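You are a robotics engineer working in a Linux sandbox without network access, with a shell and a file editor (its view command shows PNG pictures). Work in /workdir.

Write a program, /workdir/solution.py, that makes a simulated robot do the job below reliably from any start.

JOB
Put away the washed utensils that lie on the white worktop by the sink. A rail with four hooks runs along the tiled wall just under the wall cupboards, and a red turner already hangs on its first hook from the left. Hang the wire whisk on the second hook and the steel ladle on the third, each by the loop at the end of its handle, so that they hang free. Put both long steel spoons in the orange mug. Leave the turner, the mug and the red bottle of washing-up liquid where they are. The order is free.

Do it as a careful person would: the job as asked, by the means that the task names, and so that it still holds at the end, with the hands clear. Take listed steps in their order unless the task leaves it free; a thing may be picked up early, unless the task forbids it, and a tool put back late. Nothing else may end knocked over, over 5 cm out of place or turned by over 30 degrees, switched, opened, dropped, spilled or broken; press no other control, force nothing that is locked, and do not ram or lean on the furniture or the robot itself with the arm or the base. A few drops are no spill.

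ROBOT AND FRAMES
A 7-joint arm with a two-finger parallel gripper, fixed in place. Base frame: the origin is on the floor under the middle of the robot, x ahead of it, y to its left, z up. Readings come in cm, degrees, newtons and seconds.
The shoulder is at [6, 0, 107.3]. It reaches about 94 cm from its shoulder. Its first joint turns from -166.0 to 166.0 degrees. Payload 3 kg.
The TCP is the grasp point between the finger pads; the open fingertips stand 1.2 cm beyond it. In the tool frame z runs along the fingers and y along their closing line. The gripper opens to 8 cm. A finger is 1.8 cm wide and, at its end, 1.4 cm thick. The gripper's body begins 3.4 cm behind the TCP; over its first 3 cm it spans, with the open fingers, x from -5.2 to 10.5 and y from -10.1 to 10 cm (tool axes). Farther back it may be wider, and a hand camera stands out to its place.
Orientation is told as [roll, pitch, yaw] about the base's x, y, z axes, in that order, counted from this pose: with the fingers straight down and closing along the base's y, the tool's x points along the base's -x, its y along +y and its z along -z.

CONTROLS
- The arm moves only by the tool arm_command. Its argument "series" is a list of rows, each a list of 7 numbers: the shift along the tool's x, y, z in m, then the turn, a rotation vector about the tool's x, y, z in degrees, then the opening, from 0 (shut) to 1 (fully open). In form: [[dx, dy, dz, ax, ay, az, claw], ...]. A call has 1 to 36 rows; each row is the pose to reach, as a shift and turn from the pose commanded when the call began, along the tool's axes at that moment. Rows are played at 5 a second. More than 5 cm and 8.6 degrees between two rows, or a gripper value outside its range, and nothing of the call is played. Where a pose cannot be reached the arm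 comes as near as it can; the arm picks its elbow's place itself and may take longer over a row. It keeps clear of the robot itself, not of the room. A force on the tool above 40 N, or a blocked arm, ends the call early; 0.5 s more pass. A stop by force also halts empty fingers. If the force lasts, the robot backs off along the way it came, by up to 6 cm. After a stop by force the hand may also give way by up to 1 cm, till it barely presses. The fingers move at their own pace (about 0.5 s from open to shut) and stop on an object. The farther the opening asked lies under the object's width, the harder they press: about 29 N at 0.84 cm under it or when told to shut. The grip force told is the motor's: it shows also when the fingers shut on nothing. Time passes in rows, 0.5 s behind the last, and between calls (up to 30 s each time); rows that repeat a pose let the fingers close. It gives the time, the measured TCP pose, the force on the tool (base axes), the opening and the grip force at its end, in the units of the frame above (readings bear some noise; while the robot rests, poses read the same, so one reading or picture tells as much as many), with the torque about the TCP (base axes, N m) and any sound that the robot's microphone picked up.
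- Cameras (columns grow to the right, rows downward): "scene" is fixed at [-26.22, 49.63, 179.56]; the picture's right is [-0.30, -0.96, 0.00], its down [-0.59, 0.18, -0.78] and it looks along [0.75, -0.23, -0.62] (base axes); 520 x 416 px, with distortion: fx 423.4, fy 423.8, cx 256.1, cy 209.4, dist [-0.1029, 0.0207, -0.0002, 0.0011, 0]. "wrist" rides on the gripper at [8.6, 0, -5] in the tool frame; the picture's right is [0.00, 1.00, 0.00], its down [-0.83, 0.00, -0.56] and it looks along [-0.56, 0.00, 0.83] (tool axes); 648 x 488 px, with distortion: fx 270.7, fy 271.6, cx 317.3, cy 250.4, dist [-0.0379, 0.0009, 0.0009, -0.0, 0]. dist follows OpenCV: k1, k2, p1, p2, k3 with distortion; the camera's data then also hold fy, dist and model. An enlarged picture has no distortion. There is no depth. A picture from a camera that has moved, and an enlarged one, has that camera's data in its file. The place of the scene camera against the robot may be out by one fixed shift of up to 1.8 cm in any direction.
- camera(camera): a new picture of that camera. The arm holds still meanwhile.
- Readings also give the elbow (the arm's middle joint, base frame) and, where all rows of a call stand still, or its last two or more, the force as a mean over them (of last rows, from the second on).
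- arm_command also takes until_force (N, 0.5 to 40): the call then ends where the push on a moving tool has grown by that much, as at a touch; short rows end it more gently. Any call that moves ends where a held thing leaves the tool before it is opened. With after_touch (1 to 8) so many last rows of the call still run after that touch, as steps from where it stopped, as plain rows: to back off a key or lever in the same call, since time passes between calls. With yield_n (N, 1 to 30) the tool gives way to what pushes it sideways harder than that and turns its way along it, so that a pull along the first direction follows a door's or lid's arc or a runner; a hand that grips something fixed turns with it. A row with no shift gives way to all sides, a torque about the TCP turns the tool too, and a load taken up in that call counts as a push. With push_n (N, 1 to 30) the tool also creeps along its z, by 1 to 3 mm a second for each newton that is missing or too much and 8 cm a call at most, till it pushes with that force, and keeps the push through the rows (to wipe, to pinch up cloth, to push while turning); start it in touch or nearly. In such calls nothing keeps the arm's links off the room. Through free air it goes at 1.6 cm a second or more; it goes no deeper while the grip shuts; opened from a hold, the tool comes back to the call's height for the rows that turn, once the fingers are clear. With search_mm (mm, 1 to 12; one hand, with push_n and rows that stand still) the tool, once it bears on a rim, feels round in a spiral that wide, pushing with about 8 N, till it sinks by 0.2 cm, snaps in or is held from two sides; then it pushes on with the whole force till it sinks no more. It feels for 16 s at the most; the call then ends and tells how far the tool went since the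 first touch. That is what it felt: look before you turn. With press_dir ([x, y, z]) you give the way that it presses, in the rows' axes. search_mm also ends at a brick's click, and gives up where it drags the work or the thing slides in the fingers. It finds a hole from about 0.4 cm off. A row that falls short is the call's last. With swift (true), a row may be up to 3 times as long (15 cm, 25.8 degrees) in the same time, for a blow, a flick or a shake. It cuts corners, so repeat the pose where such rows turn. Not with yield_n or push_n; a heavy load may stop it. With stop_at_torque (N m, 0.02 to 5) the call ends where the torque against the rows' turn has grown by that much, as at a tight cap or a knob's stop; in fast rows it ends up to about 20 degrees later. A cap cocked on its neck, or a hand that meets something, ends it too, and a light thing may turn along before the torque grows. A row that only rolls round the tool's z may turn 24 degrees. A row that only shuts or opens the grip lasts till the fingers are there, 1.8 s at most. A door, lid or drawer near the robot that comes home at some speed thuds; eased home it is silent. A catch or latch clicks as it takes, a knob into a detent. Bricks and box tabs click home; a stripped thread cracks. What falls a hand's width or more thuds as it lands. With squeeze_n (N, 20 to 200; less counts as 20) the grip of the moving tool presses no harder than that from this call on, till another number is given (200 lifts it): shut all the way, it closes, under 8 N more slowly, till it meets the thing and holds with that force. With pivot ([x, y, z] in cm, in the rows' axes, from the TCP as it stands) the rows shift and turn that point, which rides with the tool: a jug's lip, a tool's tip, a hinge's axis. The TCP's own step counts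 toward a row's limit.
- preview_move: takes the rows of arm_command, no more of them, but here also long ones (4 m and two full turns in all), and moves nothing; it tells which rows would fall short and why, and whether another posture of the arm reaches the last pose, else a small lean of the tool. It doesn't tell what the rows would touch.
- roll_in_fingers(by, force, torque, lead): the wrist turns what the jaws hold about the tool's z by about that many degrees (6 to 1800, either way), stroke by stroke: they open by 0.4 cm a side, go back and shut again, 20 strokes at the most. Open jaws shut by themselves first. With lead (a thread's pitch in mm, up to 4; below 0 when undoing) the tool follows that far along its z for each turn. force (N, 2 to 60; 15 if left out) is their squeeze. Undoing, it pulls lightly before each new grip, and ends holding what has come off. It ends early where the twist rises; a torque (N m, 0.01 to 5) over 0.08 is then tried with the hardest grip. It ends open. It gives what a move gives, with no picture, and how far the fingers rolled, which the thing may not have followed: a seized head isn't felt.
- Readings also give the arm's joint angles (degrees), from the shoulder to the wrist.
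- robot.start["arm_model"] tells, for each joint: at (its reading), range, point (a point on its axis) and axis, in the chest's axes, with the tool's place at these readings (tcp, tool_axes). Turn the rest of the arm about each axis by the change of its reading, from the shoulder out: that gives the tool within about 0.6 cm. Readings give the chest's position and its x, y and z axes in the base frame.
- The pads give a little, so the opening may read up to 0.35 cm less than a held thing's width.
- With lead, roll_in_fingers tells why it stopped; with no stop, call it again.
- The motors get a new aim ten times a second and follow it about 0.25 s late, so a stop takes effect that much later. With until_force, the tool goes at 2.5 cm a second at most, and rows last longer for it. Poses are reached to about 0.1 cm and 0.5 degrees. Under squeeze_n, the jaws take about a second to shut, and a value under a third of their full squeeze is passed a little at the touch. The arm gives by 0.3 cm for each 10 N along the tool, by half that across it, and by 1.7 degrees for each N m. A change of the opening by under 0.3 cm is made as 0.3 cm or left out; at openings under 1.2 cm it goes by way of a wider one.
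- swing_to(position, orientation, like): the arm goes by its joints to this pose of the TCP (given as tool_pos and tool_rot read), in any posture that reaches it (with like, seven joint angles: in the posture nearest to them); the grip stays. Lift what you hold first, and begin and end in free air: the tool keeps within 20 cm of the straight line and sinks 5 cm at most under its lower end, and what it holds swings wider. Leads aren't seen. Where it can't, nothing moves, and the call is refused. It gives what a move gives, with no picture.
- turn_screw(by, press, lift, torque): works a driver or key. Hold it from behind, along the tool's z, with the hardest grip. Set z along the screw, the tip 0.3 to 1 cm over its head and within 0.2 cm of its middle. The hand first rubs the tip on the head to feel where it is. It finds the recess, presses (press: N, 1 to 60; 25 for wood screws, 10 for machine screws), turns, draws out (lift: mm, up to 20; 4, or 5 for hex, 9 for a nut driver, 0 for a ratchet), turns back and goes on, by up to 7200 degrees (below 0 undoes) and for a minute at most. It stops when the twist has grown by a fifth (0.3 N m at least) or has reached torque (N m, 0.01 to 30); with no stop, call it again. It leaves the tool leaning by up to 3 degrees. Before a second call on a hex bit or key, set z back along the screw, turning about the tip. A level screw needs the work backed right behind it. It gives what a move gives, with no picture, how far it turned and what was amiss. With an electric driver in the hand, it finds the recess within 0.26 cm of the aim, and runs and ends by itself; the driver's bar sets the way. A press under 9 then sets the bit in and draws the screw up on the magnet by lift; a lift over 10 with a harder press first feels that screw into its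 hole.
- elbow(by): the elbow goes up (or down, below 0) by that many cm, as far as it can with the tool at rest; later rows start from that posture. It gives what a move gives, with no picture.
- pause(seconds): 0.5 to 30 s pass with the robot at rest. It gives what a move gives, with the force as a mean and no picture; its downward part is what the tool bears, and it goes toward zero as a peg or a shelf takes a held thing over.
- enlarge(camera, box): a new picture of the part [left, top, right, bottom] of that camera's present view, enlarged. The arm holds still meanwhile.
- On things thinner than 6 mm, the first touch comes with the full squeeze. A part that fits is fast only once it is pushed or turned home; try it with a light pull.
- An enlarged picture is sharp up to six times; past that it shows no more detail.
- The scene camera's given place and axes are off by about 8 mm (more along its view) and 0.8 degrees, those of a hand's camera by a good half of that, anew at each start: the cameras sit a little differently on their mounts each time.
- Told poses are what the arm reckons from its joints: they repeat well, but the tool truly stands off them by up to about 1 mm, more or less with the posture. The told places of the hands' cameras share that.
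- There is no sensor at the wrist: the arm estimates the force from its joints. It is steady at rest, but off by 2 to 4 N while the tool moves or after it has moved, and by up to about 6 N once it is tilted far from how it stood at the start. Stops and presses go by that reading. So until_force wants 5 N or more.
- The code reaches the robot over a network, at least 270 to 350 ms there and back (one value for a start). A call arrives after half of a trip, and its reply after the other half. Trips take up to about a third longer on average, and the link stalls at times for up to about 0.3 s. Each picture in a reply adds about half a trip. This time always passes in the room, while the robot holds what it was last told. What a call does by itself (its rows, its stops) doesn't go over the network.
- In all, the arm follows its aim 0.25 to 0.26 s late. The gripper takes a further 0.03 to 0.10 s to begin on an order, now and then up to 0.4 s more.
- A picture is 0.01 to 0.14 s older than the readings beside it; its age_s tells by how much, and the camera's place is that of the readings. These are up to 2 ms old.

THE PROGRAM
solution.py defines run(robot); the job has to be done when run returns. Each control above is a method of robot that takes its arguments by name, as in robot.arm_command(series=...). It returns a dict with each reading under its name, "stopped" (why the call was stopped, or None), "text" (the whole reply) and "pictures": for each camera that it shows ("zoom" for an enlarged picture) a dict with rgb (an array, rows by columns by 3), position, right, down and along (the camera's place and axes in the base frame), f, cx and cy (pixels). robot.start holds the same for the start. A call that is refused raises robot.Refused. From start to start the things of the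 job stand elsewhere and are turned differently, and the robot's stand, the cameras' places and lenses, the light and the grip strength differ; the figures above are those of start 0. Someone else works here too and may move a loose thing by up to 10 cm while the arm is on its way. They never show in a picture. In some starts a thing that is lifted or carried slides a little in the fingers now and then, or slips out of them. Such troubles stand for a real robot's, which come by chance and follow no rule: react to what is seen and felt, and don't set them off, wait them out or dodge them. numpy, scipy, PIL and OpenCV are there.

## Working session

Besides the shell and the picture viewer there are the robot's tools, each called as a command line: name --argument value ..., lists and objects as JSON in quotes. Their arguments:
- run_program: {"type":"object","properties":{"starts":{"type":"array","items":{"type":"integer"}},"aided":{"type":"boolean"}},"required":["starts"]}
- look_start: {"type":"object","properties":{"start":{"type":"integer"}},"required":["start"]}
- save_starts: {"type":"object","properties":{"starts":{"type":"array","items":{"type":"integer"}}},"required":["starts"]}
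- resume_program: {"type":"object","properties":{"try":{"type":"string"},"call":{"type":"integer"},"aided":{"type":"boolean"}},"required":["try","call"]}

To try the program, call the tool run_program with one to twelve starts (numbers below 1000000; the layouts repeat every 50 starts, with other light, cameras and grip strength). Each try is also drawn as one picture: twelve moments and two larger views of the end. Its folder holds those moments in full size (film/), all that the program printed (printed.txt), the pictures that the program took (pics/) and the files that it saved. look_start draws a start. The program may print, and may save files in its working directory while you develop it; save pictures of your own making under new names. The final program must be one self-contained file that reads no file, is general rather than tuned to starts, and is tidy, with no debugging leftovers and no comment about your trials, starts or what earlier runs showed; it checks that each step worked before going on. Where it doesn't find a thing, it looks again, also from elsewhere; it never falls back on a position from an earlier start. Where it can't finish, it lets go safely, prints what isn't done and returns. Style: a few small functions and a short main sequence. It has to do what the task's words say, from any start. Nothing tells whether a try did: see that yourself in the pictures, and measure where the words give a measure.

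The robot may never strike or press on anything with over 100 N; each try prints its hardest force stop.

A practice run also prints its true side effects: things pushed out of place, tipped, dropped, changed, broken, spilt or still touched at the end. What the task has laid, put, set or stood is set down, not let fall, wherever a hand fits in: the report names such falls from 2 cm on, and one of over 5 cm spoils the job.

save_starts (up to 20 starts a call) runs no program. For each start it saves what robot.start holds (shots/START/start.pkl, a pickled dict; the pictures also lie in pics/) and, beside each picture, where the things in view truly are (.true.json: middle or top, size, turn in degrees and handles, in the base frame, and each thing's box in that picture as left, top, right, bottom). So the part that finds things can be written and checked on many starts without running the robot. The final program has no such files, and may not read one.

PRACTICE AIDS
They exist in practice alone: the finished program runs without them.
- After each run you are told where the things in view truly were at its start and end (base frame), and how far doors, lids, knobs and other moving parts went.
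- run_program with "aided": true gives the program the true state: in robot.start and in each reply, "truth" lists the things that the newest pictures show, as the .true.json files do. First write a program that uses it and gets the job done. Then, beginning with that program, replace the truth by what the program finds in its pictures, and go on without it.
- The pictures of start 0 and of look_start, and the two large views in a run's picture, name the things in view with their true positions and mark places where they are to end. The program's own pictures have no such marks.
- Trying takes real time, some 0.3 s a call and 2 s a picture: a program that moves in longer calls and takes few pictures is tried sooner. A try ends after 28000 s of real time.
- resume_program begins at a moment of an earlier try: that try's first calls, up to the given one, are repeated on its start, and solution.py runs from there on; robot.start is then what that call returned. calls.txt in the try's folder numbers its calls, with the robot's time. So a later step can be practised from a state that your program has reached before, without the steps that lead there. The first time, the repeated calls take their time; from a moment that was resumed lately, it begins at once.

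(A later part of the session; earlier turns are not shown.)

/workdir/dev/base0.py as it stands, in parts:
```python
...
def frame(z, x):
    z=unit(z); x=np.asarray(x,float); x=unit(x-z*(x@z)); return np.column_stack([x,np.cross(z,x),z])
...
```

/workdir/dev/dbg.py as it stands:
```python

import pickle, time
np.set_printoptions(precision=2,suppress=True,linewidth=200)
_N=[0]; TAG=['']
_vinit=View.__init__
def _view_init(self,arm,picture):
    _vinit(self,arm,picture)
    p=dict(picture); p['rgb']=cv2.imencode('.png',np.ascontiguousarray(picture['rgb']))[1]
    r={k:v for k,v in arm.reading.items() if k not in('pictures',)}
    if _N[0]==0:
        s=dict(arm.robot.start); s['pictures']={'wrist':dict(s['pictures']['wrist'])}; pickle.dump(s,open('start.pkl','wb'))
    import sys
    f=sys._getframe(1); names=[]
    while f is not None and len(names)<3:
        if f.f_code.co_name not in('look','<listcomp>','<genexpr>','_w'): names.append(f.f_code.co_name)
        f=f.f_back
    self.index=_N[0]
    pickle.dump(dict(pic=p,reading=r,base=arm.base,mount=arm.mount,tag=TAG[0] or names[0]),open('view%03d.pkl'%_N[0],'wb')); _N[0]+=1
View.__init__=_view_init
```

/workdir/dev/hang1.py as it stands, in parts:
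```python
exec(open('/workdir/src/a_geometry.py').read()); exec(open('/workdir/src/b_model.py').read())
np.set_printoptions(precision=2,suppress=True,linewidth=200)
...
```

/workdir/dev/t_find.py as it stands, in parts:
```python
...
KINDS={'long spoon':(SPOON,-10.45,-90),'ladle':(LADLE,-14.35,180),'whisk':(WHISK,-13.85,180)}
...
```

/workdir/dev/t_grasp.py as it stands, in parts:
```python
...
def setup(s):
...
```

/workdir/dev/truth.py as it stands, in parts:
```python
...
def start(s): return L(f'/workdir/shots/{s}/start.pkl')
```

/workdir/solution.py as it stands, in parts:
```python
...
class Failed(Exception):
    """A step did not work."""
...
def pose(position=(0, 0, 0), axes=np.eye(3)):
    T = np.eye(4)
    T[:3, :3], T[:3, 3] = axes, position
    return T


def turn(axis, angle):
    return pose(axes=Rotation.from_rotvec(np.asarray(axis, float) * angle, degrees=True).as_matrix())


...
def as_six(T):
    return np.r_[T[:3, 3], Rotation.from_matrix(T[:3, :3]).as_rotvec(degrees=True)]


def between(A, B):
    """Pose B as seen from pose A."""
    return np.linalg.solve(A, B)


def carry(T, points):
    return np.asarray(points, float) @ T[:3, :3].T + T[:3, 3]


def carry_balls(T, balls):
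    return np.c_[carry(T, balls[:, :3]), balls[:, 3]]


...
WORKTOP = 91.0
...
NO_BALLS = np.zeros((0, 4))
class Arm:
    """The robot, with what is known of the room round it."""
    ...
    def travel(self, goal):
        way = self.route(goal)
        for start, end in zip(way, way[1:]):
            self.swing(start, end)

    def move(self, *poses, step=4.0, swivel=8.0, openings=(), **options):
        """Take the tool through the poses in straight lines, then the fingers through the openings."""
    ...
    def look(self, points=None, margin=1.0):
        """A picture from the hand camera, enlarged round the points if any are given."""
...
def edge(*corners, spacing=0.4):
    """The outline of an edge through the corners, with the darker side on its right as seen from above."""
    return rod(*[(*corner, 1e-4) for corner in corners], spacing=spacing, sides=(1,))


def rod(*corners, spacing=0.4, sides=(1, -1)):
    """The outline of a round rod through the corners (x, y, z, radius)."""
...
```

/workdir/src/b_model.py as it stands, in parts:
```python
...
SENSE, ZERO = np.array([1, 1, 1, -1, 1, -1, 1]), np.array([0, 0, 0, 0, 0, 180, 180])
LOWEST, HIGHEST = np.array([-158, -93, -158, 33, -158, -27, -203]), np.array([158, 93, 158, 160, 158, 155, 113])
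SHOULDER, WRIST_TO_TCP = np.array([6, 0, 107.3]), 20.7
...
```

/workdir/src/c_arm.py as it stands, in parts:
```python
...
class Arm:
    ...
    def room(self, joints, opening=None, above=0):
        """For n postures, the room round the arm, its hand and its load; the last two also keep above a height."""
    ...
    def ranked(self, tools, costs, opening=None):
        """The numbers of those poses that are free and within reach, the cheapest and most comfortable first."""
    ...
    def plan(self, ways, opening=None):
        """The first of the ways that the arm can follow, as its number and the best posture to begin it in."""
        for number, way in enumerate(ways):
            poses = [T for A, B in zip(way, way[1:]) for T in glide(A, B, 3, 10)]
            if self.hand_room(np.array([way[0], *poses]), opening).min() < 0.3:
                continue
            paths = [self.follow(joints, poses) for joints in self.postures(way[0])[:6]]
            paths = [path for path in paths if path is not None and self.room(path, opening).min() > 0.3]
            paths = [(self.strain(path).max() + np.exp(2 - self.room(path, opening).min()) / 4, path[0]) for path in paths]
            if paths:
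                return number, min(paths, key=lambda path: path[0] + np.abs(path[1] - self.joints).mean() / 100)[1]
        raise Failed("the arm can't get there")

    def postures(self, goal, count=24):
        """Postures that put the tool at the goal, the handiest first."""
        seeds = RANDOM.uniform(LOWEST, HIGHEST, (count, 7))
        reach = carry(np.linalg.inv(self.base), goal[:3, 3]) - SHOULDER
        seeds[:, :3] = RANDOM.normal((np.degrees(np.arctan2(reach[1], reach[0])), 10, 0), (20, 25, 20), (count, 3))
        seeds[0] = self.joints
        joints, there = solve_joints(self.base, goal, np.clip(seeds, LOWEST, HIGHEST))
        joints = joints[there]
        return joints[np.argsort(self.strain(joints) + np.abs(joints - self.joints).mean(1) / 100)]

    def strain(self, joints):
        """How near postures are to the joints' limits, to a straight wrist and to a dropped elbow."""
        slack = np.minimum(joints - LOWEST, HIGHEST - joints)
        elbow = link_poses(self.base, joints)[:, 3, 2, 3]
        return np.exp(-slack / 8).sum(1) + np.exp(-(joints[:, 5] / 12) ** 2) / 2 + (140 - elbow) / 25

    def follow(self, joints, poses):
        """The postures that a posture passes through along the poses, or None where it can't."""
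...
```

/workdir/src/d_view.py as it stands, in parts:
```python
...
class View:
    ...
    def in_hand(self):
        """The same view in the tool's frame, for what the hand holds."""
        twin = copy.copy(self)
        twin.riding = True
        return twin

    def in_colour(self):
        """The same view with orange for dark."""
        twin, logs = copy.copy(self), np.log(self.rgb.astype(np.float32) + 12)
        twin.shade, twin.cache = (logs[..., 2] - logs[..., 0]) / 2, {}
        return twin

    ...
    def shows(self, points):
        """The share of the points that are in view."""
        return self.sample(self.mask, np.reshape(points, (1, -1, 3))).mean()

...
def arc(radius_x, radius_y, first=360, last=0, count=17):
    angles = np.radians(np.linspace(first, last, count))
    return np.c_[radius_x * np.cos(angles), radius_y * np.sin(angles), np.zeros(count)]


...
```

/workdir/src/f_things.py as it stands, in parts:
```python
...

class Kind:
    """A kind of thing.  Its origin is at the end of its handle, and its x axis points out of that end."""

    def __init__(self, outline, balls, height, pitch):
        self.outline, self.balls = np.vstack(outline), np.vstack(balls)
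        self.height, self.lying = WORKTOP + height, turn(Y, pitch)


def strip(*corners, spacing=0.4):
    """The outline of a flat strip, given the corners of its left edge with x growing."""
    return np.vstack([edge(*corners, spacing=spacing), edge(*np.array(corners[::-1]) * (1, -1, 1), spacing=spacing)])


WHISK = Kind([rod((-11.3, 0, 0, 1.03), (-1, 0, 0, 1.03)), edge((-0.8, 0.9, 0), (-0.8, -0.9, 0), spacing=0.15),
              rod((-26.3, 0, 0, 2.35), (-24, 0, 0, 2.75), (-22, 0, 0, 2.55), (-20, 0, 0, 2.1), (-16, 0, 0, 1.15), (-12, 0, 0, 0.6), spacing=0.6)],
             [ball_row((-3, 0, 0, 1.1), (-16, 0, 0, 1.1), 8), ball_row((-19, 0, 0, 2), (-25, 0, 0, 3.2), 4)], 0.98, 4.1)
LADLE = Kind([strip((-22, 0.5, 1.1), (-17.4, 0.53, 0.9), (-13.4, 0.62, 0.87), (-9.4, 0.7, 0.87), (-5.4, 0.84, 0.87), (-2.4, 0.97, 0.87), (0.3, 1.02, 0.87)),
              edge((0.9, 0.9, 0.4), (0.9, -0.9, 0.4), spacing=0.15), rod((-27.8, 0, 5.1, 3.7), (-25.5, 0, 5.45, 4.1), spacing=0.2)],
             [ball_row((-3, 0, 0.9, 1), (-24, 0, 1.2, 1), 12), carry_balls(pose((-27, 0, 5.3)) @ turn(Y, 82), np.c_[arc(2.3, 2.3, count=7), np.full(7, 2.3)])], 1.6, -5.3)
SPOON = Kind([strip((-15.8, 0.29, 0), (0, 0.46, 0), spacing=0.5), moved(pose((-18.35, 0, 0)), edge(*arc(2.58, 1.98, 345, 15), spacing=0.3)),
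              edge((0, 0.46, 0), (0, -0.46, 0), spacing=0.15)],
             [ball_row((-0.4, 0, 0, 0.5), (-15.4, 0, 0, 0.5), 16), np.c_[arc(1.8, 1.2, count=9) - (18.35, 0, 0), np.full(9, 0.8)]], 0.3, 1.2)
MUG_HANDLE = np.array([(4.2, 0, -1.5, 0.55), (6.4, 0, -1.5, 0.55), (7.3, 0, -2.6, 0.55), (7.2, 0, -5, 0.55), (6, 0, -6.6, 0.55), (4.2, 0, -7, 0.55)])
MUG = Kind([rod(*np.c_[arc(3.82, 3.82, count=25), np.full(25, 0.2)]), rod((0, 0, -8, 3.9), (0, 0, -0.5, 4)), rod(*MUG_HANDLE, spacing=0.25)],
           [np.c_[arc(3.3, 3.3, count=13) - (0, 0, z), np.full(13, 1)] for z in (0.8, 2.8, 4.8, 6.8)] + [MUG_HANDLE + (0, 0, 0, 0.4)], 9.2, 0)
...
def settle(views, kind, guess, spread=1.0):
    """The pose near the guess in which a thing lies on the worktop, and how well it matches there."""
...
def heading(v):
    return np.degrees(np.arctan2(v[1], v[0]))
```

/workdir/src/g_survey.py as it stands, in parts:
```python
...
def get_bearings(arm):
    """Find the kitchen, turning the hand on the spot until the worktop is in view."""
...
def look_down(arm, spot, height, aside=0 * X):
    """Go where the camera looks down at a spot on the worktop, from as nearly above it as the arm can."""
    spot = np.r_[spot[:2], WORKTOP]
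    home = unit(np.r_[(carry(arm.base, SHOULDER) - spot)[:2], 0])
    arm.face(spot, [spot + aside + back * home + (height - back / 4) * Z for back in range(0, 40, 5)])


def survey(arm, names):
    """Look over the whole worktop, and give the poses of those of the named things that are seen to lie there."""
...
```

```bash
cd /workdir && python - <<'E'
s=open('src/f_things.py').read()
i=s.index('class Kind'); j=s.index('def strip')
s=s[:i]+'''class Kind:
    """A kind of thing.  Its origin is at the end of its handle, and its x axis points out of that end."""

    def __init__(self, outline, balls, height, pitch, end=None, width=None):
        self.outline, self.balls = np.vstack(outline), np.vstack(balls)
        self.height, self.lying = WORKTOP + height, turn(Y, pitch)
        self.end, self.width = end and np.vstack(end), width     # the finer outline of that end; the width where it is gripped


'''+s[j:]
s=s.replace(''', 0.98, 4.1)''',''', 0.98, 4.1,
             [rod((-0.6, 0, -0.43, 0.1), *np.c_[carry(turn(X, 90), arc(0.5, 0.5, -90, 90, 9)), np.full(9, 0.1)], (-0.6, 0, 0.43, 0.1), spacing=0.06),
              rod((-6, 0, 0, 1.04), (-1.1, 0, 0, 1.04), spacing=0.12)], 2.08)''')
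s=s.replace(''', 1.6, -5.3)''',''', 1.6, -5.3,
             [strip((-7.4, 0.77, 0.87), (-5.4, 0.84, 0.87), (-2.4, 0.97, 0.87), (-0.1, 1.02, 0.87), spacing=0.1),
              rod((0, 0.8, 0, 1.05), (0, -0.8, 0, 1.05), spacing=0.04, sides=(1,))], 1.42)''')
s=s.replace(''', 0.3, 1.2)''',''', 0.3, 1.2,
             [strip((-3, 0.43, 0), (0, 0.46, 0), spacing=0.06), edge((0, 0.46, 0), (0, -0.46, 0), spacing=0.03)], 0.82)''')
open('src/f_things.py','w').write(s)
E
cat > src/h_pick.py <<'E'


# ---------------------------------------------------------------- picking up and laying down

HOVER = pose((0, 0, -12))
FINGERTIPS = np.array(list(itertools.product((-0.9, 0.9), (-1, 1), [1.2])))


def grip(along, slant, roll, height=0.0, swivel=0.0):
    """The tool's pose on a handle, so far from its end, with the camera on the end's side."""
    return pose((-along, 0, height)) @ turn(Z, swivel) @ turn(X, 180 + roll) @ turn(Y, slant) @ pose((0, 0, -0.6))


def grips(kind, place):
    """Ways to take a thing that lies in this pose, with their costs."""
    if kind is WHISK:
        roll = roll_of(place)
        return [(abs(along - 8) + abs(lean - roll) / 5, grip(along, 20, lean - roll)) for along in (7, 8) for lean in (-14, -7, 0, 7, 14)]
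    if kind is LADLE:
        return [(abs(along - 8.5) + abs(lean + 15) / 5, grip(along, 22, lean, 0.87)) for along in (7.5, 8.5) for lean in (-15, -8, 0)]
    return [(abs(along - 5) / 3 + abs(swivel) / 10 - slant / 10, grip(along, slant - 1.2, 0, -1, swivel))
            for along in (3, 4, 5, 6, 7) for slant in (0, -10) for swivel in (-15, 0, 15)]


def roll_of(place):
    """By how much a thing is rolled about its handle, from -90 to 90."""
    return np.degrees(np.arctan(place[2, 1] / place[2, 2]))


def on_top(tool, opening):
    """The pose, raised as far as the fingertips need to clear the worktop."""
    lowest = carry(tool, FINGERTIPS * (1, opening / 2 + 1.3, 1))[:, 2].min()
    return pose(max(0, WORKTOP + 0.04 - lowest) * Z) @ tool


def plan_grip(arm, name, place):
    """The handiest grip on a thing, as a pose on the thing, and the posture from which to come down to it."""
    kind = KINDS[name]
    costs, tools = zip(*[(cost, on_top(place @ hold, kind.width + 1.2)) for cost, hold in grips(kind, place)])
    own = arm.clutter.pop(name)
    try:
        order = arm.ranked(tools, costs, kind.width + 1.2)
        number, joints = arm.plan([[tools[k] @ HOVER, tools[k]] for k in order], kind.width + 1.2)
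    finally:
        arm.clutter[name] = own
    return between(place, tools[order[number]]), joints


def look_closely(arm, name, place, spread=1.0):
    """Where a thing lies now, as seen from here, after a guess."""
    kind = KINDS[name]
    view = arm.look(carry(place, kind.outline[:, :3]), 2 * spread)
    view = view.in_colour() if kind is MUG else view
    found, score = settle([view], kind, place, spread)
    score /= max(view.shows(carry(found, kind.outline[:, :3])), 0.4)
    note("close", name, score, found[:2, 3] - place[:2, 3], view.index)
    if score < 0.4:
        raise Failed(f"the {name} is no longer where it was seen")
    found = found @ turn(X, roll_of(place))
    arm.clutter[name] = carry_balls(found, kind.balls)
    return found


def find_loop(arm, place):
    """The whisk's pose with its loop in the x-z plane, from a look at the loop from each side."""
    views = []
    for side in (-1, 1):
        look_down(arm, place[:3, 3], 20, carry(place, (-3, side * 11, 0)) * (1, 1, 0) - place[:3, 3] * (1, 1, 0))
        if not views:
            place = look_closely(arm, "whisk", place, 1.5)
        views.append(arm.look(carry(place, [(0.5, 0, 0), (-3, 0, 0)]), 1.5))
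    place = fit(views, WHISK.end, place, (0.2, 0.15, 0.15, 20, 0.5, 1), (6, 3))[0]
    place, score = max((fit(views, WHISK.end, place @ turn(X, roll), (0.1, 0.05, 0.05, 10, 0.3, 0.5), (3, 1.5)) for roll in range(0, 180, 36)),
                       key=lambda found: found[1])
    note("loop", score, place[:3, 3], roll_of(place), view_ids(views))
    if score < 0.35:
        raise Failed("the whisk's loop can't be made out")
    return place @ turn(X, 180 * (place[2, 2] < 0))


def see_held(arm, name, held, views, spread=1.0):
    """The pose of the held thing in the tool's frame, after a guess."""
    kind = KINDS[name]
    if arm.width < kind.width - 0.5:
        arm.load = NO_BALLS
        raise Failed(f"the {name} has slipped out of the fingers")
    blurs = (16, 8, 4, 2) if spread > 0.5 else (4, 2)
    found, score = fit([view.in_hand() for view in views], kind.end, held, np.array([0.5, 0.06, 0.25, 4, 3, 0.5]) * spread, blurs, flipped=0.8)
    note("held", name, score, as_six(between(held, found)), arm.width, view_ids(views))
    arm.load = carry_balls(found, kind.balls[kind.balls[:, 0] < -5])
    return found


def look_at_held(arm, name, held):
    return arm.look(carry(arm.tool @ held, KINDS[name].end[:, :3]), 0.8)


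def pick(arm, name, place):
    """Lift a thing off the worktop; gives its pose in the tool's frame."""
    kind = KINDS[name]
    if kind is WHISK:
        place = find_loop(arm, place)
    hold, joints = plan_grip(arm, name, place)
    arm.travel(joints)
    place = look_closely(arm, name, place)
    opening = kind.width + 1.2
    tool = on_top(place @ hold, opening)
    arm.opening = opening
    arm.move(tool @ HOVER, tool @ pose(-3 * Z))
    arm.move(tool, step=1, until_force=12)
    note("down", as_six(between(tool, arm.tool)), arm.reading["ft_force"], arm.reading["stopped"])
    arm.move(openings=(0, 0, 0))
    note("grip", arm.width, arm.reading["grip_force"], arm.reading["ft_force"])
    held = between(arm.tool, place)
    del arm.clutter[name]
    arm.move(pose(2 * Z) @ tool, step=0.7)
    arm.move(pose(13 * Z) @ tool, step=2)
    return see_held(arm, name, held, [look_at_held(arm, name, held)]), place


def lay_down(arm, name, held, place):
    """Lay the held thing on the worktop in this pose and take the hand away."""
    kind = KINDS[name]
    tool = on_top(place @ np.linalg.inv(held), kind.width + 0.8)
    arm.travel(arm.plan([[pose(13 * Z) @ tool, tool]])[1])
    arm.move(pose(3 * Z) @ tool)
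    arm.move(tool, step=0.5, until_force=8)
    arm.move(openings=[kind.width + 0.8] * 3)
    arm.load = NO_BALLS
    arm.move(arm.aim @ HOVER, openings=[8])
    arm.clutter[name] = carry_balls(place, kind.balls)
E
cat >> dev/dbg.py <<'E'
_T0=time.time(); _ARM=[None]
_ainit=Arm.__init__
def _arm_init(self,robot): _ainit(self,robot); _ARM[0]=self
Arm.__init__=_arm_init
def note(*a):
    import sys
    f=lambda x: '%.2f'%x if isinstance(x,(float,np.floating)) else str(np.array(x)) if isinstance(x,(list,tuple)) else str(x)
    with open('log.txt','a') as o: o.write('[%.0f/%.0f] '%(_ARM[0].reading['time_s'],time.time()-_T0)+' '.join(map(f,a))+'\n')
def view_ids(views): return [v.index for v in views]
_FITS=[]; _fit=fit
def fit(views,outline,start,*a,**k):
    T,sc=_fit(views,outline,start,*a,**k)
    import sys
    pickle.dump(dict(ids=view_ids(views),riding=views[0].riding,outline=outline,start=start,T=T,score=sc,base=_ARM[0].base,mount=_ARM[0].mount,by=sys._getframe(1).f_code.co_name,a=a,k=k),open('fits.pkl','ab'))
    return T,sc
def truth_of(name):
    for t in _ARM[0].reading.get('truth',[]):
        if name.split()[-1] in t['name']: note('   truth',t['name'],carry(_ARM[0].base,t.get('centre',t.get('top'))),t['yaw'],t.get('tilt'))
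E
cat > dev/ex6.py <<'E'
def run(robot):
    import traceback
    arm=Arm(robot); get_bearings(arm); places=survey(arm,KINDS)
    for n,T in places.items(): note(n,T[:3,3],heading(T[:3,0]))
    for name in ('whisk','ladle','first spoon','second spoon'):
        try:
            held,place=pick(arm,name,places[name]); arm.look(); truth_of(name)
            lay_down(arm,name,held,place)
        except Failed as e:
            note(traceback.format_exc()); arm.move(openings=[8])
E
cat > build.sh <<'E'
#!/bin/sh
cd /workdir; cat src/[a-y]_*.py dev/dbg.py dev/$1.py > solution.py; python -c "import ast;ast.parse(open('/workdir/solution.py').read())"; python -m pyflakes solution.py 2>/dev/null | head
E
chmod +x build.sh; ./build.sh ex6
cat > dev/t_plan.py <<'E'
from t_grasp import *
import builtins
for s in (0,2,7,10,18,24):
    arm,P=setup(s); KINDS_=KINDS
    from env import KINDS as KK
    for n in ('whisk','ladle','first spoon','second spoon'):
        t0=time.time()
        try:
            hold,q=plan_grip(arm,n,P[n]@turn(X,18*(n=='whisk'))); print(s,n,as_six(hold)[:3],q.round(),'%.1f'%(time.time()-t0))
        except Failed as e: print(s,n,e)
E
cd dev && python t_plan.py
```

```text
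0 whisk [-8.21  0.04  0.56] [   5.    9.   36.  118.   16.   42. -199.] 0.1
0 ladle the arm can't get there
0 first spoon [-5.01  0.    0.88] [ 25.  13. -26. 107.   4.  62. 101.] 0.1
0 second spoon [-5.01  0.    0.87] [  -5.   -2.   11.  125.   -0.   59. -196.] 0.1
2 whisk [-8.21  0.04  0.56] [  72.  -46.  -80.  132.  -37.   50. -172.] 0.1
2 ladle [-7.72  0.14  1.41] [ -18.  -18.   -4.  156.  -20.   12. -185.] 0.1
2 first spoon the arm can't get there
2 second spoon [-5.01 -0.    0.87] [-50.  -3. -11. 126.   2.  55. -56.] 0.1
7 whisk [-8.21  0.04  0.56] [ 53.  22.   7.  91. -13.  86.  14.] 0.1
7 ladle [-8.72  0.14  1.41] [  31.  -13.   11.  148.  -33.   20. -156.] 0.1
7 first spoon [-5.01  0.    0.87] [  14.   -5.    5.  128.    1.   59. -178.] 0.1
7 second spoon [-5.01 -0.    0.87] [ 42.   9. -13. 112.  -0.  59.  77.] 0.1
10 whisk [-8.21  0.04  0.56] [  75.   -7.    8.  138.    3.   28. -142.] 0.1
10 ladle [-8.72  0.08  1.42] [  70.  -14.   13.  144.  -34.   36. -118.] 0.1
10 first spoon the arm can't get there
10 second spoon [-3.01 -0.    0.91] [ 45. -17.   9. 141.   0.  55.  86.] 0.1
18 whisk [-8.21  0.04  0.56] [ 79.  27.  12.  84. -16.  88.  14.] 0.1
18 ladle [-8.72  0.14  1.41] [  35.   -0.   34.  137.  -15.   13. -190.] 0.1
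18 first spoon the arm can't get there
18 second spoon [-7.01  0.    0.83] [ 34.   5.  21. 117.  -1.  56. -37.] 0.1
24 whisk [-8.21  0.04  0.56] [ 83.  14.   1. 103. -16.  78.   1.] 0.1
24 ladle [-8.72  0.08  1.42] [ -19.    3.   87.  134.   -1.   17. -203.] 0.0
24 first spoon [-5.01  0.    0.87] [ 62.  11. -11. 109.  -0.  61.  94.] 0.1
24 second spoon the arm can't get there
```

```bash
cd /workdir && python - <<'E'
s=open('src/c_arm.py').read()
s=s.replace('def postures(self, goal, count=24):','def postures(self, goal, count=60):').replace('(20, 25, 20), (count, 3))','(35, 30, 45), (count, 3))')
s=s.replace('''            paths = [self.follow(joints, poses) for joints in self.postures(way[0])[:6]]''','''            starts = self.postures(way[0])
            paths = [self.follow(joints, poses) for joints in starts[self.room(starts, opening) > 0.3][:12]] if len(starts) else []''')
open('src/c_arm.py','w').write(s)
s=open('src/b_model.py').read()
s=s.replace('np.array([-158, -93, -158, 33, -158, -27, -203]), np.array([158, 93, 158, 160, 158, 155, 113])','np.array([-160, -95, -160, 33, -160, -29, -206]), np.array([160, 95, 160, 166, 160, 157, 116])')
open('src/b_model.py','w').write(s)
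E
cd dev && cat > t_plan.py <<'E'
from t_grasp import *
print([j['range'] for j in L('/workdir/shots/0/start.pkl')['arm_model']['joints']] if 'joints' in L('/workdir/shots/0/start.pkl')['arm_model'] else L('/workdir/shots/0/start.pkl')['arm_model'])
for s in range(40):
    arm,P=setup(s); out=''
    for n in ('whisk','ladle','first spoon','second spoon'):
        try:
            hold,q=plan_grip(arm,n,P[n]@turn(X,18*(n=='whisk'))); out+=' | %s %.1f %.0f s%.1f'%(n[:3],hold[0,3],np.degrees(np.arcsin(-hold[2,1])),arm.strain(q[None])[0]); del arm.clutter[n]
        except Failed as e: out+=f' | {n[:3]} FAIL {P[n][:2,3]} {heading(P[n][:3,0]):.0f}'
    print(s,out)
E
python t_plan.py
```

```text
{'at': [1.6, -24.82, -6.04, 75.22, -3.3, 129.43, -5.97], 'range': [[-164.0, 164.0], [-99.0, 99.0], [-164.0, 164.0], [6.0, 174.0], [-164.0, 164.0], [-33.0, 179.0], [-209.0, 119.0]], 'point': [[6.0, 0.0, 0.0], [6.0, 0.0, 0.0], [-7.26, -0.37, 28.68], [0.21, -1.03, 32.12], [24.45, -4.04, 62.88], [24.45, -4.04, 62.88], [33.2, -4.96, 52.18]], 'axis': [[0.0, 0.0, 1.0], [-0.0279, 0.9996, 0.0], [-0.4196, -0.0117, 0.9076], [0.0676, 0.9967, 0.0441], [0.7681, -0.0803, 0.6352], [0.1042, 0.9946, -0.0004], [0.0001, -0.0004, -1.0]], 'slides': [False, False, False, False, False, False, False], 'tcp': [33.2, -4.96, 42.18], 'tool_axes': [[-1.0, 0.0002, -0.0001], [0.0002, 1.0, -0.0004], [0.0001, -0.0004, -1.0]]}
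0  | whi -8.2 -4 s0.6 | lad -8.7 -15 s0.4 | fir -5.0 -0 s0.3 | sec -5.0 -0 s0.3
1  | whi -8.2 -4 s0.1 | lad -8.7 -15 s0.1 | fir -5.0 -0 s0.6 | sec -5.0 -0 s0.2
2  | whi -8.2 -4 s0.3 | lad -8.7 -15 s0.5 | fir FAIL [-33.17 -62.82] -102 | sec -5.0 -0 s0.0
3  | whi -8.2 -4 s0.2 | lad -8.7 -15 s0.2 | fir -5.0 -0 s0.1 | sec FAIL [-33.26 -53.87] -91
4  | whi -8.2 -4 s0.2 | lad -8.7 -15 s0.2 | fir FAIL [-41.83 -33.46] 91 | sec -3.0 -0 s0.0
5  | whi -8.2 -4 s0.1 | lad -8.7 -15 s0.4 | fir -5.0 -0 s0.3 | sec FAIL [-14.42 -41.57] -12
6  | whi -8.2 -4 s0.3 | lad -8.7 -15 s0.7 | fir -5.0 -0 s0.3 | sec -5.0 -0 s0.1
7  | whi -8.2 -4 s0.3 | lad -8.7 -15 s0.1 | fir -5.0 -0 s0.1 | sec -5.0 -0 s0.1
8  | whi -8.2 -11 s0.1 | lad -8.7 -15 s0.5 | fir -5.0 -0 s0.0 | sec FAIL [-16.6  -40.69] 1
9  | whi -8.2 -4 s0.1 | lad -7.7 -0 s2.6 | fir -7.0 -0 s0.3 | sec FAIL [-29.58 -59.36] -94
10  | whi -8.2 -4 s0.0 | lad -8.7 -15 s0.0 | fir FAIL [-50.81 -49.29] -105 | sec -3.0 -0 s0.1
11  | whi -8.2 -11 s0.2 | lad -8.7 -15 s0.2 | fir FAIL [-26.16 -52.66] 13 | sec -5.0 -0 s0.0
12  | whi -8.2 -4 s0.1 | lad -8.7 -15 s0.1 | fir FAIL [-41.83 -33.46] 91 | sec -3.0 -0 s0.0
13  | whi -8.2 -4 s0.2 | lad -8.7 -15 s0.4 | fir -7.0 -0 s0.4 | sec FAIL [-30.65 -47.  ] -3
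14  | whi -7.2 -4 s0.1 | lad -8.7 -15 s0.2 | fir -2.9 -0 s0.1 | sec FAIL [-53.98 -37.24] 109
15  | whi -8.2 -4 s0.2 | lad -8.7 -15 s0.1 | fir FAIL [-28.52 -41.25] 74 | sec -5.0 -0 s0.2
16  | whi -8.2 -4 s0.1 | lad -8.7 -15 s0.3 | fir FAIL [-42.17 -33.74] 91 | sec -3.0 -0 s0.1
17  | whi -8.2 -4 s0.4 | lad -8.7 -15 s0.4 | fir -5.0 -0 s0.0 | sec -5.0 -0 s0.0
18  | whi -8.2 -4 s0.3 | lad -8.7 -15 s0.1 | fir FAIL [-31.07 -53.77] 12 | sec -5.0 -0 s0.1
19  | whi -8.2 -4 s0.3 | lad -8.7 -15 s0.6 | fir -5.0 -0 s0.2 | sec -5.0 -0 s0.1
20  | whi -8.2 -4 s0.3 | lad -8.7 -15 s0.5 | fir -5.0 -0 s0.1 | sec FAIL [-31.47 -51.12] -81
21  | whi -8.2 -4 s0.3 | lad -8.7 -15 s0.4 | fir -5.0 -0 s0.0 | sec FAIL [ -8.73 -34.6 ] 3
22  | whi -8.2 -4 s0.1 | lad -8.7 -15 s0.4 | fir FAIL [-41.76 -33.53] 91 | sec -3.0 -0 s0.2
23  | whi -8.2 -4 s0.3 | lad -8.7 -15 s0.7 | fir -5.0 -0 s0.0 | sec FAIL [-34.76 -62.78] -110
24  | whi -8.2 -4 s0.2 | lad -8.7 -15 s0.4 | fir -5.0 -0 s0.2 | sec FAIL [-33.93 -55.12] -94
25  | whi -8.2 -4 s0.2 | lad -8.7 -15 s0.5 | fir FAIL [-41.88 -33.55] 91 | sec -3.0 -0 s0.1
26  | whi -8.2 -4 s0.4 | lad -8.7 -15 s0.2 | fir -5.0 -0 s0.1 | sec -5.0 -0 s0.1
27  | whi -8.2 -4 s0.3 | lad -8.7 -15 s0.5 | fir FAIL [-48.97 -61.45] -84 | sec -6.0 -0 s0.2
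28  | whi -8.2 -4 s0.2 | lad -8.7 -15 s0.1 | fir -5.0 -0 s0.0 | sec -5.0 -0 s0.3
29  | whi -8.2 -4 s0.4 | lad -8.7 -15 s0.6 | fir -3.0 -0 s0.9 | sec -5.0 -0 s0.0
30  | whi -8.2 -4 s0.4 | lad -8.7 -15 s0.6 | fir -5.0 -0 s0.0 | sec FAIL [-16.18 -41.22] -29
31  | whi -8.2 -4 s0.2 | lad -8.7 -15 s0.4 | fir -5.0 -0 s0.3 | sec -5.0 -0 s0.1
32  | whi -8.2 -4 s0.0 | lad -8.7 -15 s0.7 | fir -5.0 -0 s0.1 | sec -5.0 -0 s0.1
33  | whi -8.2 -4 s0.1 | lad -8.7 -15 s0.4 | fir -5.0 -0 s0.0 | sec -5.0 -0 s0.1
34  | whi -8.2 -4 s0.2 | lad -8.7 -15 s0.1 | fir -5.0 -0 s0.0 | sec -5.0 -0 s0.0
35  | whi -8.2 -4 s0.0 | lad -8.7 -15 s0.7 | fir -5.0 -0 s0.3 | sec FAIL [-33.2  -56.62] -91
36  | whi -8.2 -11 s0.0 | lad -8.7 -15 s0.2 | fir FAIL [-41.51 -33.46] 90 | sec -3.9 -0 s0.1
37  | whi -8.2 -4 s0.5 | lad -8.7 -15 s0.7 | fir -5.0 -0 s0.0 | sec -5.0 -0 s0.0
38  | whi -8.2 -4 s0.7 | lad -8.7 -15 s0.4 | fir -5.0 -0 s0.7 | sec -5.0 -0 s0.1
39  | whi -8.2 -4 s0.0 | lad -8.7 -15 s0.7 | fir -5.0 -0 s0.1 | sec -5.0 -0 s0.2
```

```bash
cd /workdir && ls -la . src dev && cat build.sh && cat src/a_geometry.py src/b_model.py
```

```text
.:
total 84
drwxr-xr-x  9 agent agent  4096 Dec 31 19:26 .
drwxr-xr-x 22 root  root   4096 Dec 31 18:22 ..
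-rwxr-xr-x  1 agent agent   199 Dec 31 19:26 build.sh
drwxr-xr-x  2 agent agent  4096 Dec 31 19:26 dev
drwxr-xr-x  2 agent agent  4096 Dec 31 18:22 pics
drwxr-xr-x 13 agent agent  4096 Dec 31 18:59 runs
drwxr-xr-x 42 agent agent  4096 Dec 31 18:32 shots
-rw-r--r--  1 agent agent 44854 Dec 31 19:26 solution.py
drwxr-xr-x  2 agent agent  4096 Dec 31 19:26 src
drwxr-xr-x  3 agent agent  4096 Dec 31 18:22 start0
drwxr-xr-x  2 agent agent  4096 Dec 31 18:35 v

dev:
total 180
drwxr-xr-x 2 agent agent 4096 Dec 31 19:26 .
drwxr-xr-x 9 agent agent 4096 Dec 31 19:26 ..
-rw-r--r-- 1 agent agent 2695 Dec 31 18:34 base0.py
-rw-r--r-- 1 agent agent 6602 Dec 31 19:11 bases.pkl
-rw-r--r-- 1 agent agent 1891 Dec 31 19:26 dbg.py
-rw-r--r-- 1 agent agent 2328 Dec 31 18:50 env.py
-rw-r--r-- 1 agent agent 1173 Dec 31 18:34 ex1.py
-rw-r--r-- 1 agent agent 1042 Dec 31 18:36 ex2.py
-rw-r--r-- 1 agent agent 1650 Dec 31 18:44 ex3.py
-rw-r--r-- 1 agent agent 1494 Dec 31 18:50 ex4.py
-rw-r--r-- 1 agent agent  776 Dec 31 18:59 ex5.py
-rw-r--r-- 1 agent agent  456 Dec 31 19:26 ex6.py
-rw-r--r-- 1 agent agent 1911 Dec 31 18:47 hang1.py
-rw-r--r-- 1 agent agent 1520 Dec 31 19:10 hang2.py
-rw-r--r-- 1 agent agent  442 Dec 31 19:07 ladleT.pkl
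-rw-r--r-- 1 agent agent  918 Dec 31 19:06 m0.py
-rw-r--r-- 1 agent agent  900 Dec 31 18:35 mont.py
-rw-r--r-- 1 agent agent  176 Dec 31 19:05 mount10.npy
-rw-r--r-- 1 agent agent  176 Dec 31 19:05 mount2.npy
-rw-r--r-- 1 agent agent  176 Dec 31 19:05 mount7.npy
-rw-r--r-- 1 agent agent 2860 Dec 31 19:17 old_kitchen.txt
-rw-r--r-- 1 agent agent 1892 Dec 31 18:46 rect.py
-rw-r--r-- 1 agent agent  231 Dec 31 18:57 show.py
-rw-r--r-- 1 agent agent  951 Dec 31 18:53 t_cal.py
-rw-r--r-- 1 agent agent 1000 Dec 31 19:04 t_cal2.py
-rw-r--r-- 1 agent agent 1281 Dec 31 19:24 t_find.py
-rw-r--r-- 1 agent agent  527 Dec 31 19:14 t_find2.py
-rw-r--r-- 1 agent agent 1479 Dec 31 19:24 t_grasp.py
-rw-r--r-- 1 agent agent 1595 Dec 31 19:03 t_he.py
-rw-r--r-- 1 agent agent  777 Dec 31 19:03 t_he2.py
-rw-r--r-- 1 agent agent  557 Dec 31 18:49 t_kitchen.py
-rw-r--r-- 1 agent agent  261 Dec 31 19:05 t_m1.py
-rw-r--r-- 1 agent agent 1158 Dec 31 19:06 t_m2.py
-rw-r--r-- 1 agent agent  624 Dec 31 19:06 t_m3.py
-rw-r--r-- 1 agent agent  459 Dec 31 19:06 t_m4.py
-rw-r--r-- 1 agent agent 2055 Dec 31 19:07 t_m5.py
-rw-r--r-- 1 agent agent  662 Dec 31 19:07 t_m6.py
-rw-r--r-- 1 agent agent  773 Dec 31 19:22 t_mug.py
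-rw-r--r-- 1 agent agent  555 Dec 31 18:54 t_pad.py
-rw-r--r-- 1 agent agent 1080 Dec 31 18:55 t_pad2.py
-rw-r--r-- 1 agent agent 1362 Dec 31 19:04 t_pad3.py
-rw-r--r-- 1 agent agent  635 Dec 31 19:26 t_plan.py
-rw-r--r-- 1 agent agent  641 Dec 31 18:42 truth.py
-rw-r--r-- 1 agent agent  602 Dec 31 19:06 whiskT.pkl

src:
total 68
drwxr-xr-x 2 agent agent  4096 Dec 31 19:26 .
drwxr-xr-x 9 agent agent  4096 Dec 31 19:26 ..
-rw-r--r-- 1 agent agent  1978 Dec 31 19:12 a_geometry.py
-rw-r--r-- 1 agent agent  5495 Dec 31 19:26 b_model.py
-rw-r--r-- 1 agent agent 12013 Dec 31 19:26 c_arm.py
-rw-r--r-- 1 agent agent  8576 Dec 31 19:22 d_view.py
-rw-r--r-- 1 agent agent  2057 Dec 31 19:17 e_kitchen.py
-rw-r--r-- 1 agent agent  4585 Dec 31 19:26 f_things.py
-rw-r--r-- 1 agent agent  2015 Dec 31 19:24 g_survey.py
-rw-r--r-- 1 agent agent  5874 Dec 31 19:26 h_pick.py
#!/bin/sh
cd /workdir; cat src/[a-y]_*.py dev/dbg.py dev/$1.py > solution.py; python -c "import ast;ast.parse(open('/workdir/solution.py').read())"; python -m pyflakes solution.py 2>/dev/null | head
"""Hang the whisk and the ladle on their hooks and stand both long spoons in the mug.

Lengths are in cm, angles in degrees and poses are 4 x 4 matrices.  Once the kitchen has been found in the
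pictures, all is reckoned in its frame: x towards the wall, y to the left along it, z up from the floor, with
the origin under the second hook.
"""
import copy
import itertools

import cv2
import numpy as np
from scipy import ndimage
from scipy.optimize import least_squares, minimize
from scipy.spatial.transform import Rotation

X, Y, Z = np.eye(3)
RANDOM = np.random.default_rng(0)


class Failed(Exception):
    """A step did not work."""


# ---------------------------------------------------------------- geometry

def unit(v):
    return np.asarray(v, float) / np.linalg.norm(v, axis=-1, keepdims=True)


def pose(position=(0, 0, 0), axes=np.eye(3)):
    T = np.eye(4)
    T[:3, :3], T[:3, 3] = axes, position
    return T


def turn(axis, angle):
    return pose(axes=Rotation.from_rotvec(np.asarray(axis, float) * angle, degrees=True).as_matrix())


def nudge(six):
    """The pose made of a shift and a rotation vector."""
    return pose(six[:3]) @ turn(six[3:], 1)


def as_six(T):
    return np.r_[T[:3, 3], Rotation.from_matrix(T[:3, :3]).as_rotvec(degrees=True)]


def between(A, B):
    """Pose B as seen from pose A."""
    return np.linalg.solve(A, B)


def carry(T, points):
    return np.asarray(points, float) @ T[:3, :3].T + T[:3, 3]


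def carry_balls(T, balls):
    return np.c_[carry(T, balls[:, :3]), balls[:, 3]]


def ball_row(first, last, count):
    """Balls (x, y, z, radius) evenly spaced from one to another."""
    return np.linspace(first, last, count)


def glide(A, B, step, swivel):
    """Poses after A up to B, at most so many cm and degrees apart."""
    six = as_six(between(A, B))
    count = int(max(np.linalg.norm(six[:3]) / step, np.linalg.norm(six[3:]) / swivel)) + 1
    return [A @ nudge(six * (k + 1) / count) for k in range(count)]


# ---------------------------------------------------------------- the arm and the kitchen as bodies

LINKS = [(0, 0, 0), (0, 0, -90), (0, 31.6, 90), (8.25, 0, 90), (-8.25, 38.4, -90), (0, 0, 90), (8.8, 0, 90)]
SENSE, ZERO = np.array([1, 1, 1, -1, 1, -1, 1]), np.array([0, 0, 0, 0, 0, 180, 180])
LOWEST, HIGHEST = np.array([-160, -95, -160, 33, -160, -29, -206]), np.array([160, 95, 160, 166, 160, 157, 116])
SHOULDER, WRIST_TO_TCP = np.array([6, 0, 107.3]), 20.7
FINGERS_DOWN = np.diag([-1.0, 1, -1])
ARM_BALLS = {2: [(0, 0, -18, 6.2), (0, 0, -10, 6.2), (4, 2, -4, 6.2), (8.25, 5, 0, 6)],
             3: [(0, 0, 5, 6), (-4, 4, 1, 6.2), (-8.25, 10, 0, 6.2)],
             4: [(0, 0, -22, 6), (0, 4, -18, 5), (0, 8, -13, 3.8), (0, 9, -8, 3.8), (0, 8.3, 0, 5.2), (0, 4, 0, 5.4)],
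             5: [(0, 0, 0.8, 5.2), (8.8, 4.3, 0, 5.3), (8.8, -1.5, 0, 4.8)]}
HAND_BALLS = np.vstack([ball_row((0, -8.3, z, 2.1), (0, 8.3, z, 2.1), 9) for z in (-5.2, -8.2)]
                       + [[(0, 0, -13.5, 5), (0, 7.5, -12, 2.8), (0, -7.5, -12, 2.8), (-3.8, 0, -6.4, 2.9),
                           (5.5, 0, -8, 1.4), (9.4, 0, -6.2, 2.4)]])
STAND_BALLS = np.vstack([ball_row((4, 0, 80, 11), (6, 0, 107, 10), 4), ball_row((-16, 17, 76, 4), (-16, 17, 150, 4), 14),
                         ball_row((-13, 10, 155, 9), (-13, 26, 155, 9), 3)])

WORKTOP = 91.0
FRONT, RIGHT_END, WALL = -56.5, -92.0, 5.5
SINK = (-47.0, 3.0, -6.5, 46.5)
FURNITURE = np.array([                                 # boxes: lowest corner, highest corner
    [(FRONT, -300, 0), (99, 300, WORKTOP)],
    [(FRONT - 4, -300, 0), (99, 300, 86)],             # handles of the floor units
    [(WALL, -300, 0), (99, 300, 300)],
    [(-27.8, -300, 151.5), (99, 300, 300)],            # wall cupboards
    [(-32.5, -300, 155), (99, 300, 300)],              # their handles
    [(-22.5, 18, 110), (3, 23, 128.5)],                # tap
    [(-5, 10, 91), (3, 26, 112)],
    [(-22, 32, 91), (99, 300, 128)],                   # second tap and soap
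    [(-60, 50, 91), (99, 300, 135)],                   # things beyond the sink
    [(-1.5, 8.3, 119), (2, 11.7, 144)],                # turner
    [(-2, 6, 110), (2, 14, 120)],
    [(-6, -42, 91), (2, -34, 113)],                    # bottle
    [(-25.2, -67.3, 91), (99, -44.7, 115)],            # waste dryer
    [(-27, -60, 110), (-24, -52, 115)],
    [(-25, -91, 91), (99, -69.5, 132.5)],              # water purifier
    [(-38, -91, 116), (99, -69.5, 132.5)],
    [(-37.5, -88.5, 91), (99, -71.5, 93.3)],           # its tray
    [(-60, -300, 0), (99, -93, 104)],                  # things on the next table
    [(-30, -300, 0), (99, -91, 150)]])


def link_poses(base, joints):
    """For n postures, the poses of the seven links and of the tool: n x 8 x 4 x 4."""
    angles = np.radians(np.atleast_2d(joints) * SENSE + ZERO)
    T, poses = base @ pose(SHOULDER), []
    for (length, offset, twist), c, s in zip(LINKS, np.cos(angles.T), np.sin(angles.T)):
        ct, st = np.cos(np.radians(twist)), np.sin(np.radians(twist))
        step = np.tile([[0, 0, 0, length], [0, 0, -st, -st * offset], [0, 0, ct, ct * offset], [0, 0, 0, 1]], (len(c), 1, 1))
        step[:, :3, :2] = np.array([[c, -s], [s * ct, c * ct], [s * st, c * st]]).transpose(2, 0, 1)
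        T = T @ step
        poses.append(T)
    return np.stack(poses + [T @ pose(WRIST_TO_TCP * Z)], 1)


def solve_joints(base, goal, seeds, rounds=40):
    """The postures near the seeds that bring the tool to the goal, and which of them do."""
    joints = np.array(np.atleast_2d(seeds), float)
    for _ in range(rounds):
        links = link_poses(base, joints)
        tool = links[:, 7]
        miss = np.c_[(goal[:3, 3] - tool[:, :3, 3]) / 30,
                     Rotation.from_matrix(goal[:3, :3] @ tool[:, :3, :3].transpose(0, 2, 1)).as_rotvec()]
        there = np.abs(miss).max(1) < 0.002
        if there.all():
            break
        axes = links[:, :7, :3, 2] * SENSE[:, None]
        J = np.concatenate([np.cross(axes, tool[:, None, :3, 3] - links[:, :7, :3, 3]) / 30, axes], 2)
        J[((joints <= LOWEST) | (joints >= HIGHEST)) & (RANDOM.random(joints.shape) < 0.7)] = 0
        step = (J @ np.linalg.solve(J.transpose(0, 2, 1) @ J + 0.001 * np.eye(6), miss[..., None]))[..., 0]
        step *= 0.5 / np.maximum(np.abs(step).max(1, keepdims=True), 0.5)
        joints = np.clip(joints + np.degrees(step), LOWEST, HIGHEST)
    return joints, there


def placed(poses, balls):
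    """Balls that ride on each of n poses: n x balls x 4."""
    balls = np.asarray(balls, float)
    centres = balls[:, :3] @ poses[:, :3, :3].transpose(0, 2, 1) + poses[:, None, :3, 3]
    return np.concatenate([centres, np.broadcast_to(balls[:, 3:], centres.shape[:2] + (1,))], 2)


def gap_to_boxes(balls, boxes):
    outside = np.maximum(boxes[:, 0] - balls[..., None, :3], balls[..., None, :3] - boxes[:, 1])
    distance = np.linalg.norm(np.maximum(outside, 0), axis=-1) + np.minimum(outside.max(-1), 0)
    return (distance - balls[..., 3:]).min((-1, -2), initial=99)


def gap_to_balls(balls, others):
    distance = np.linalg.norm(balls[..., :, None, :3] - others[..., None, :, :3], axis=-1)
    return (distance - balls[..., :, None, 3] - others[..., None, :, 3]).min((-1, -2), initial=99)


def finger_balls(opening):
    return np.array([(x, side * (opening / 2 + y), z, r) for side in (-1, 1)
                     for x, y, z, r in ((0.3, 0.7, 0.5, 0.7), (-0.3, 0.7, 0.5, 0.7), (0, 0.7, -0.5, 0.9), (0, 1.7, -2.2, 1.2))])
```

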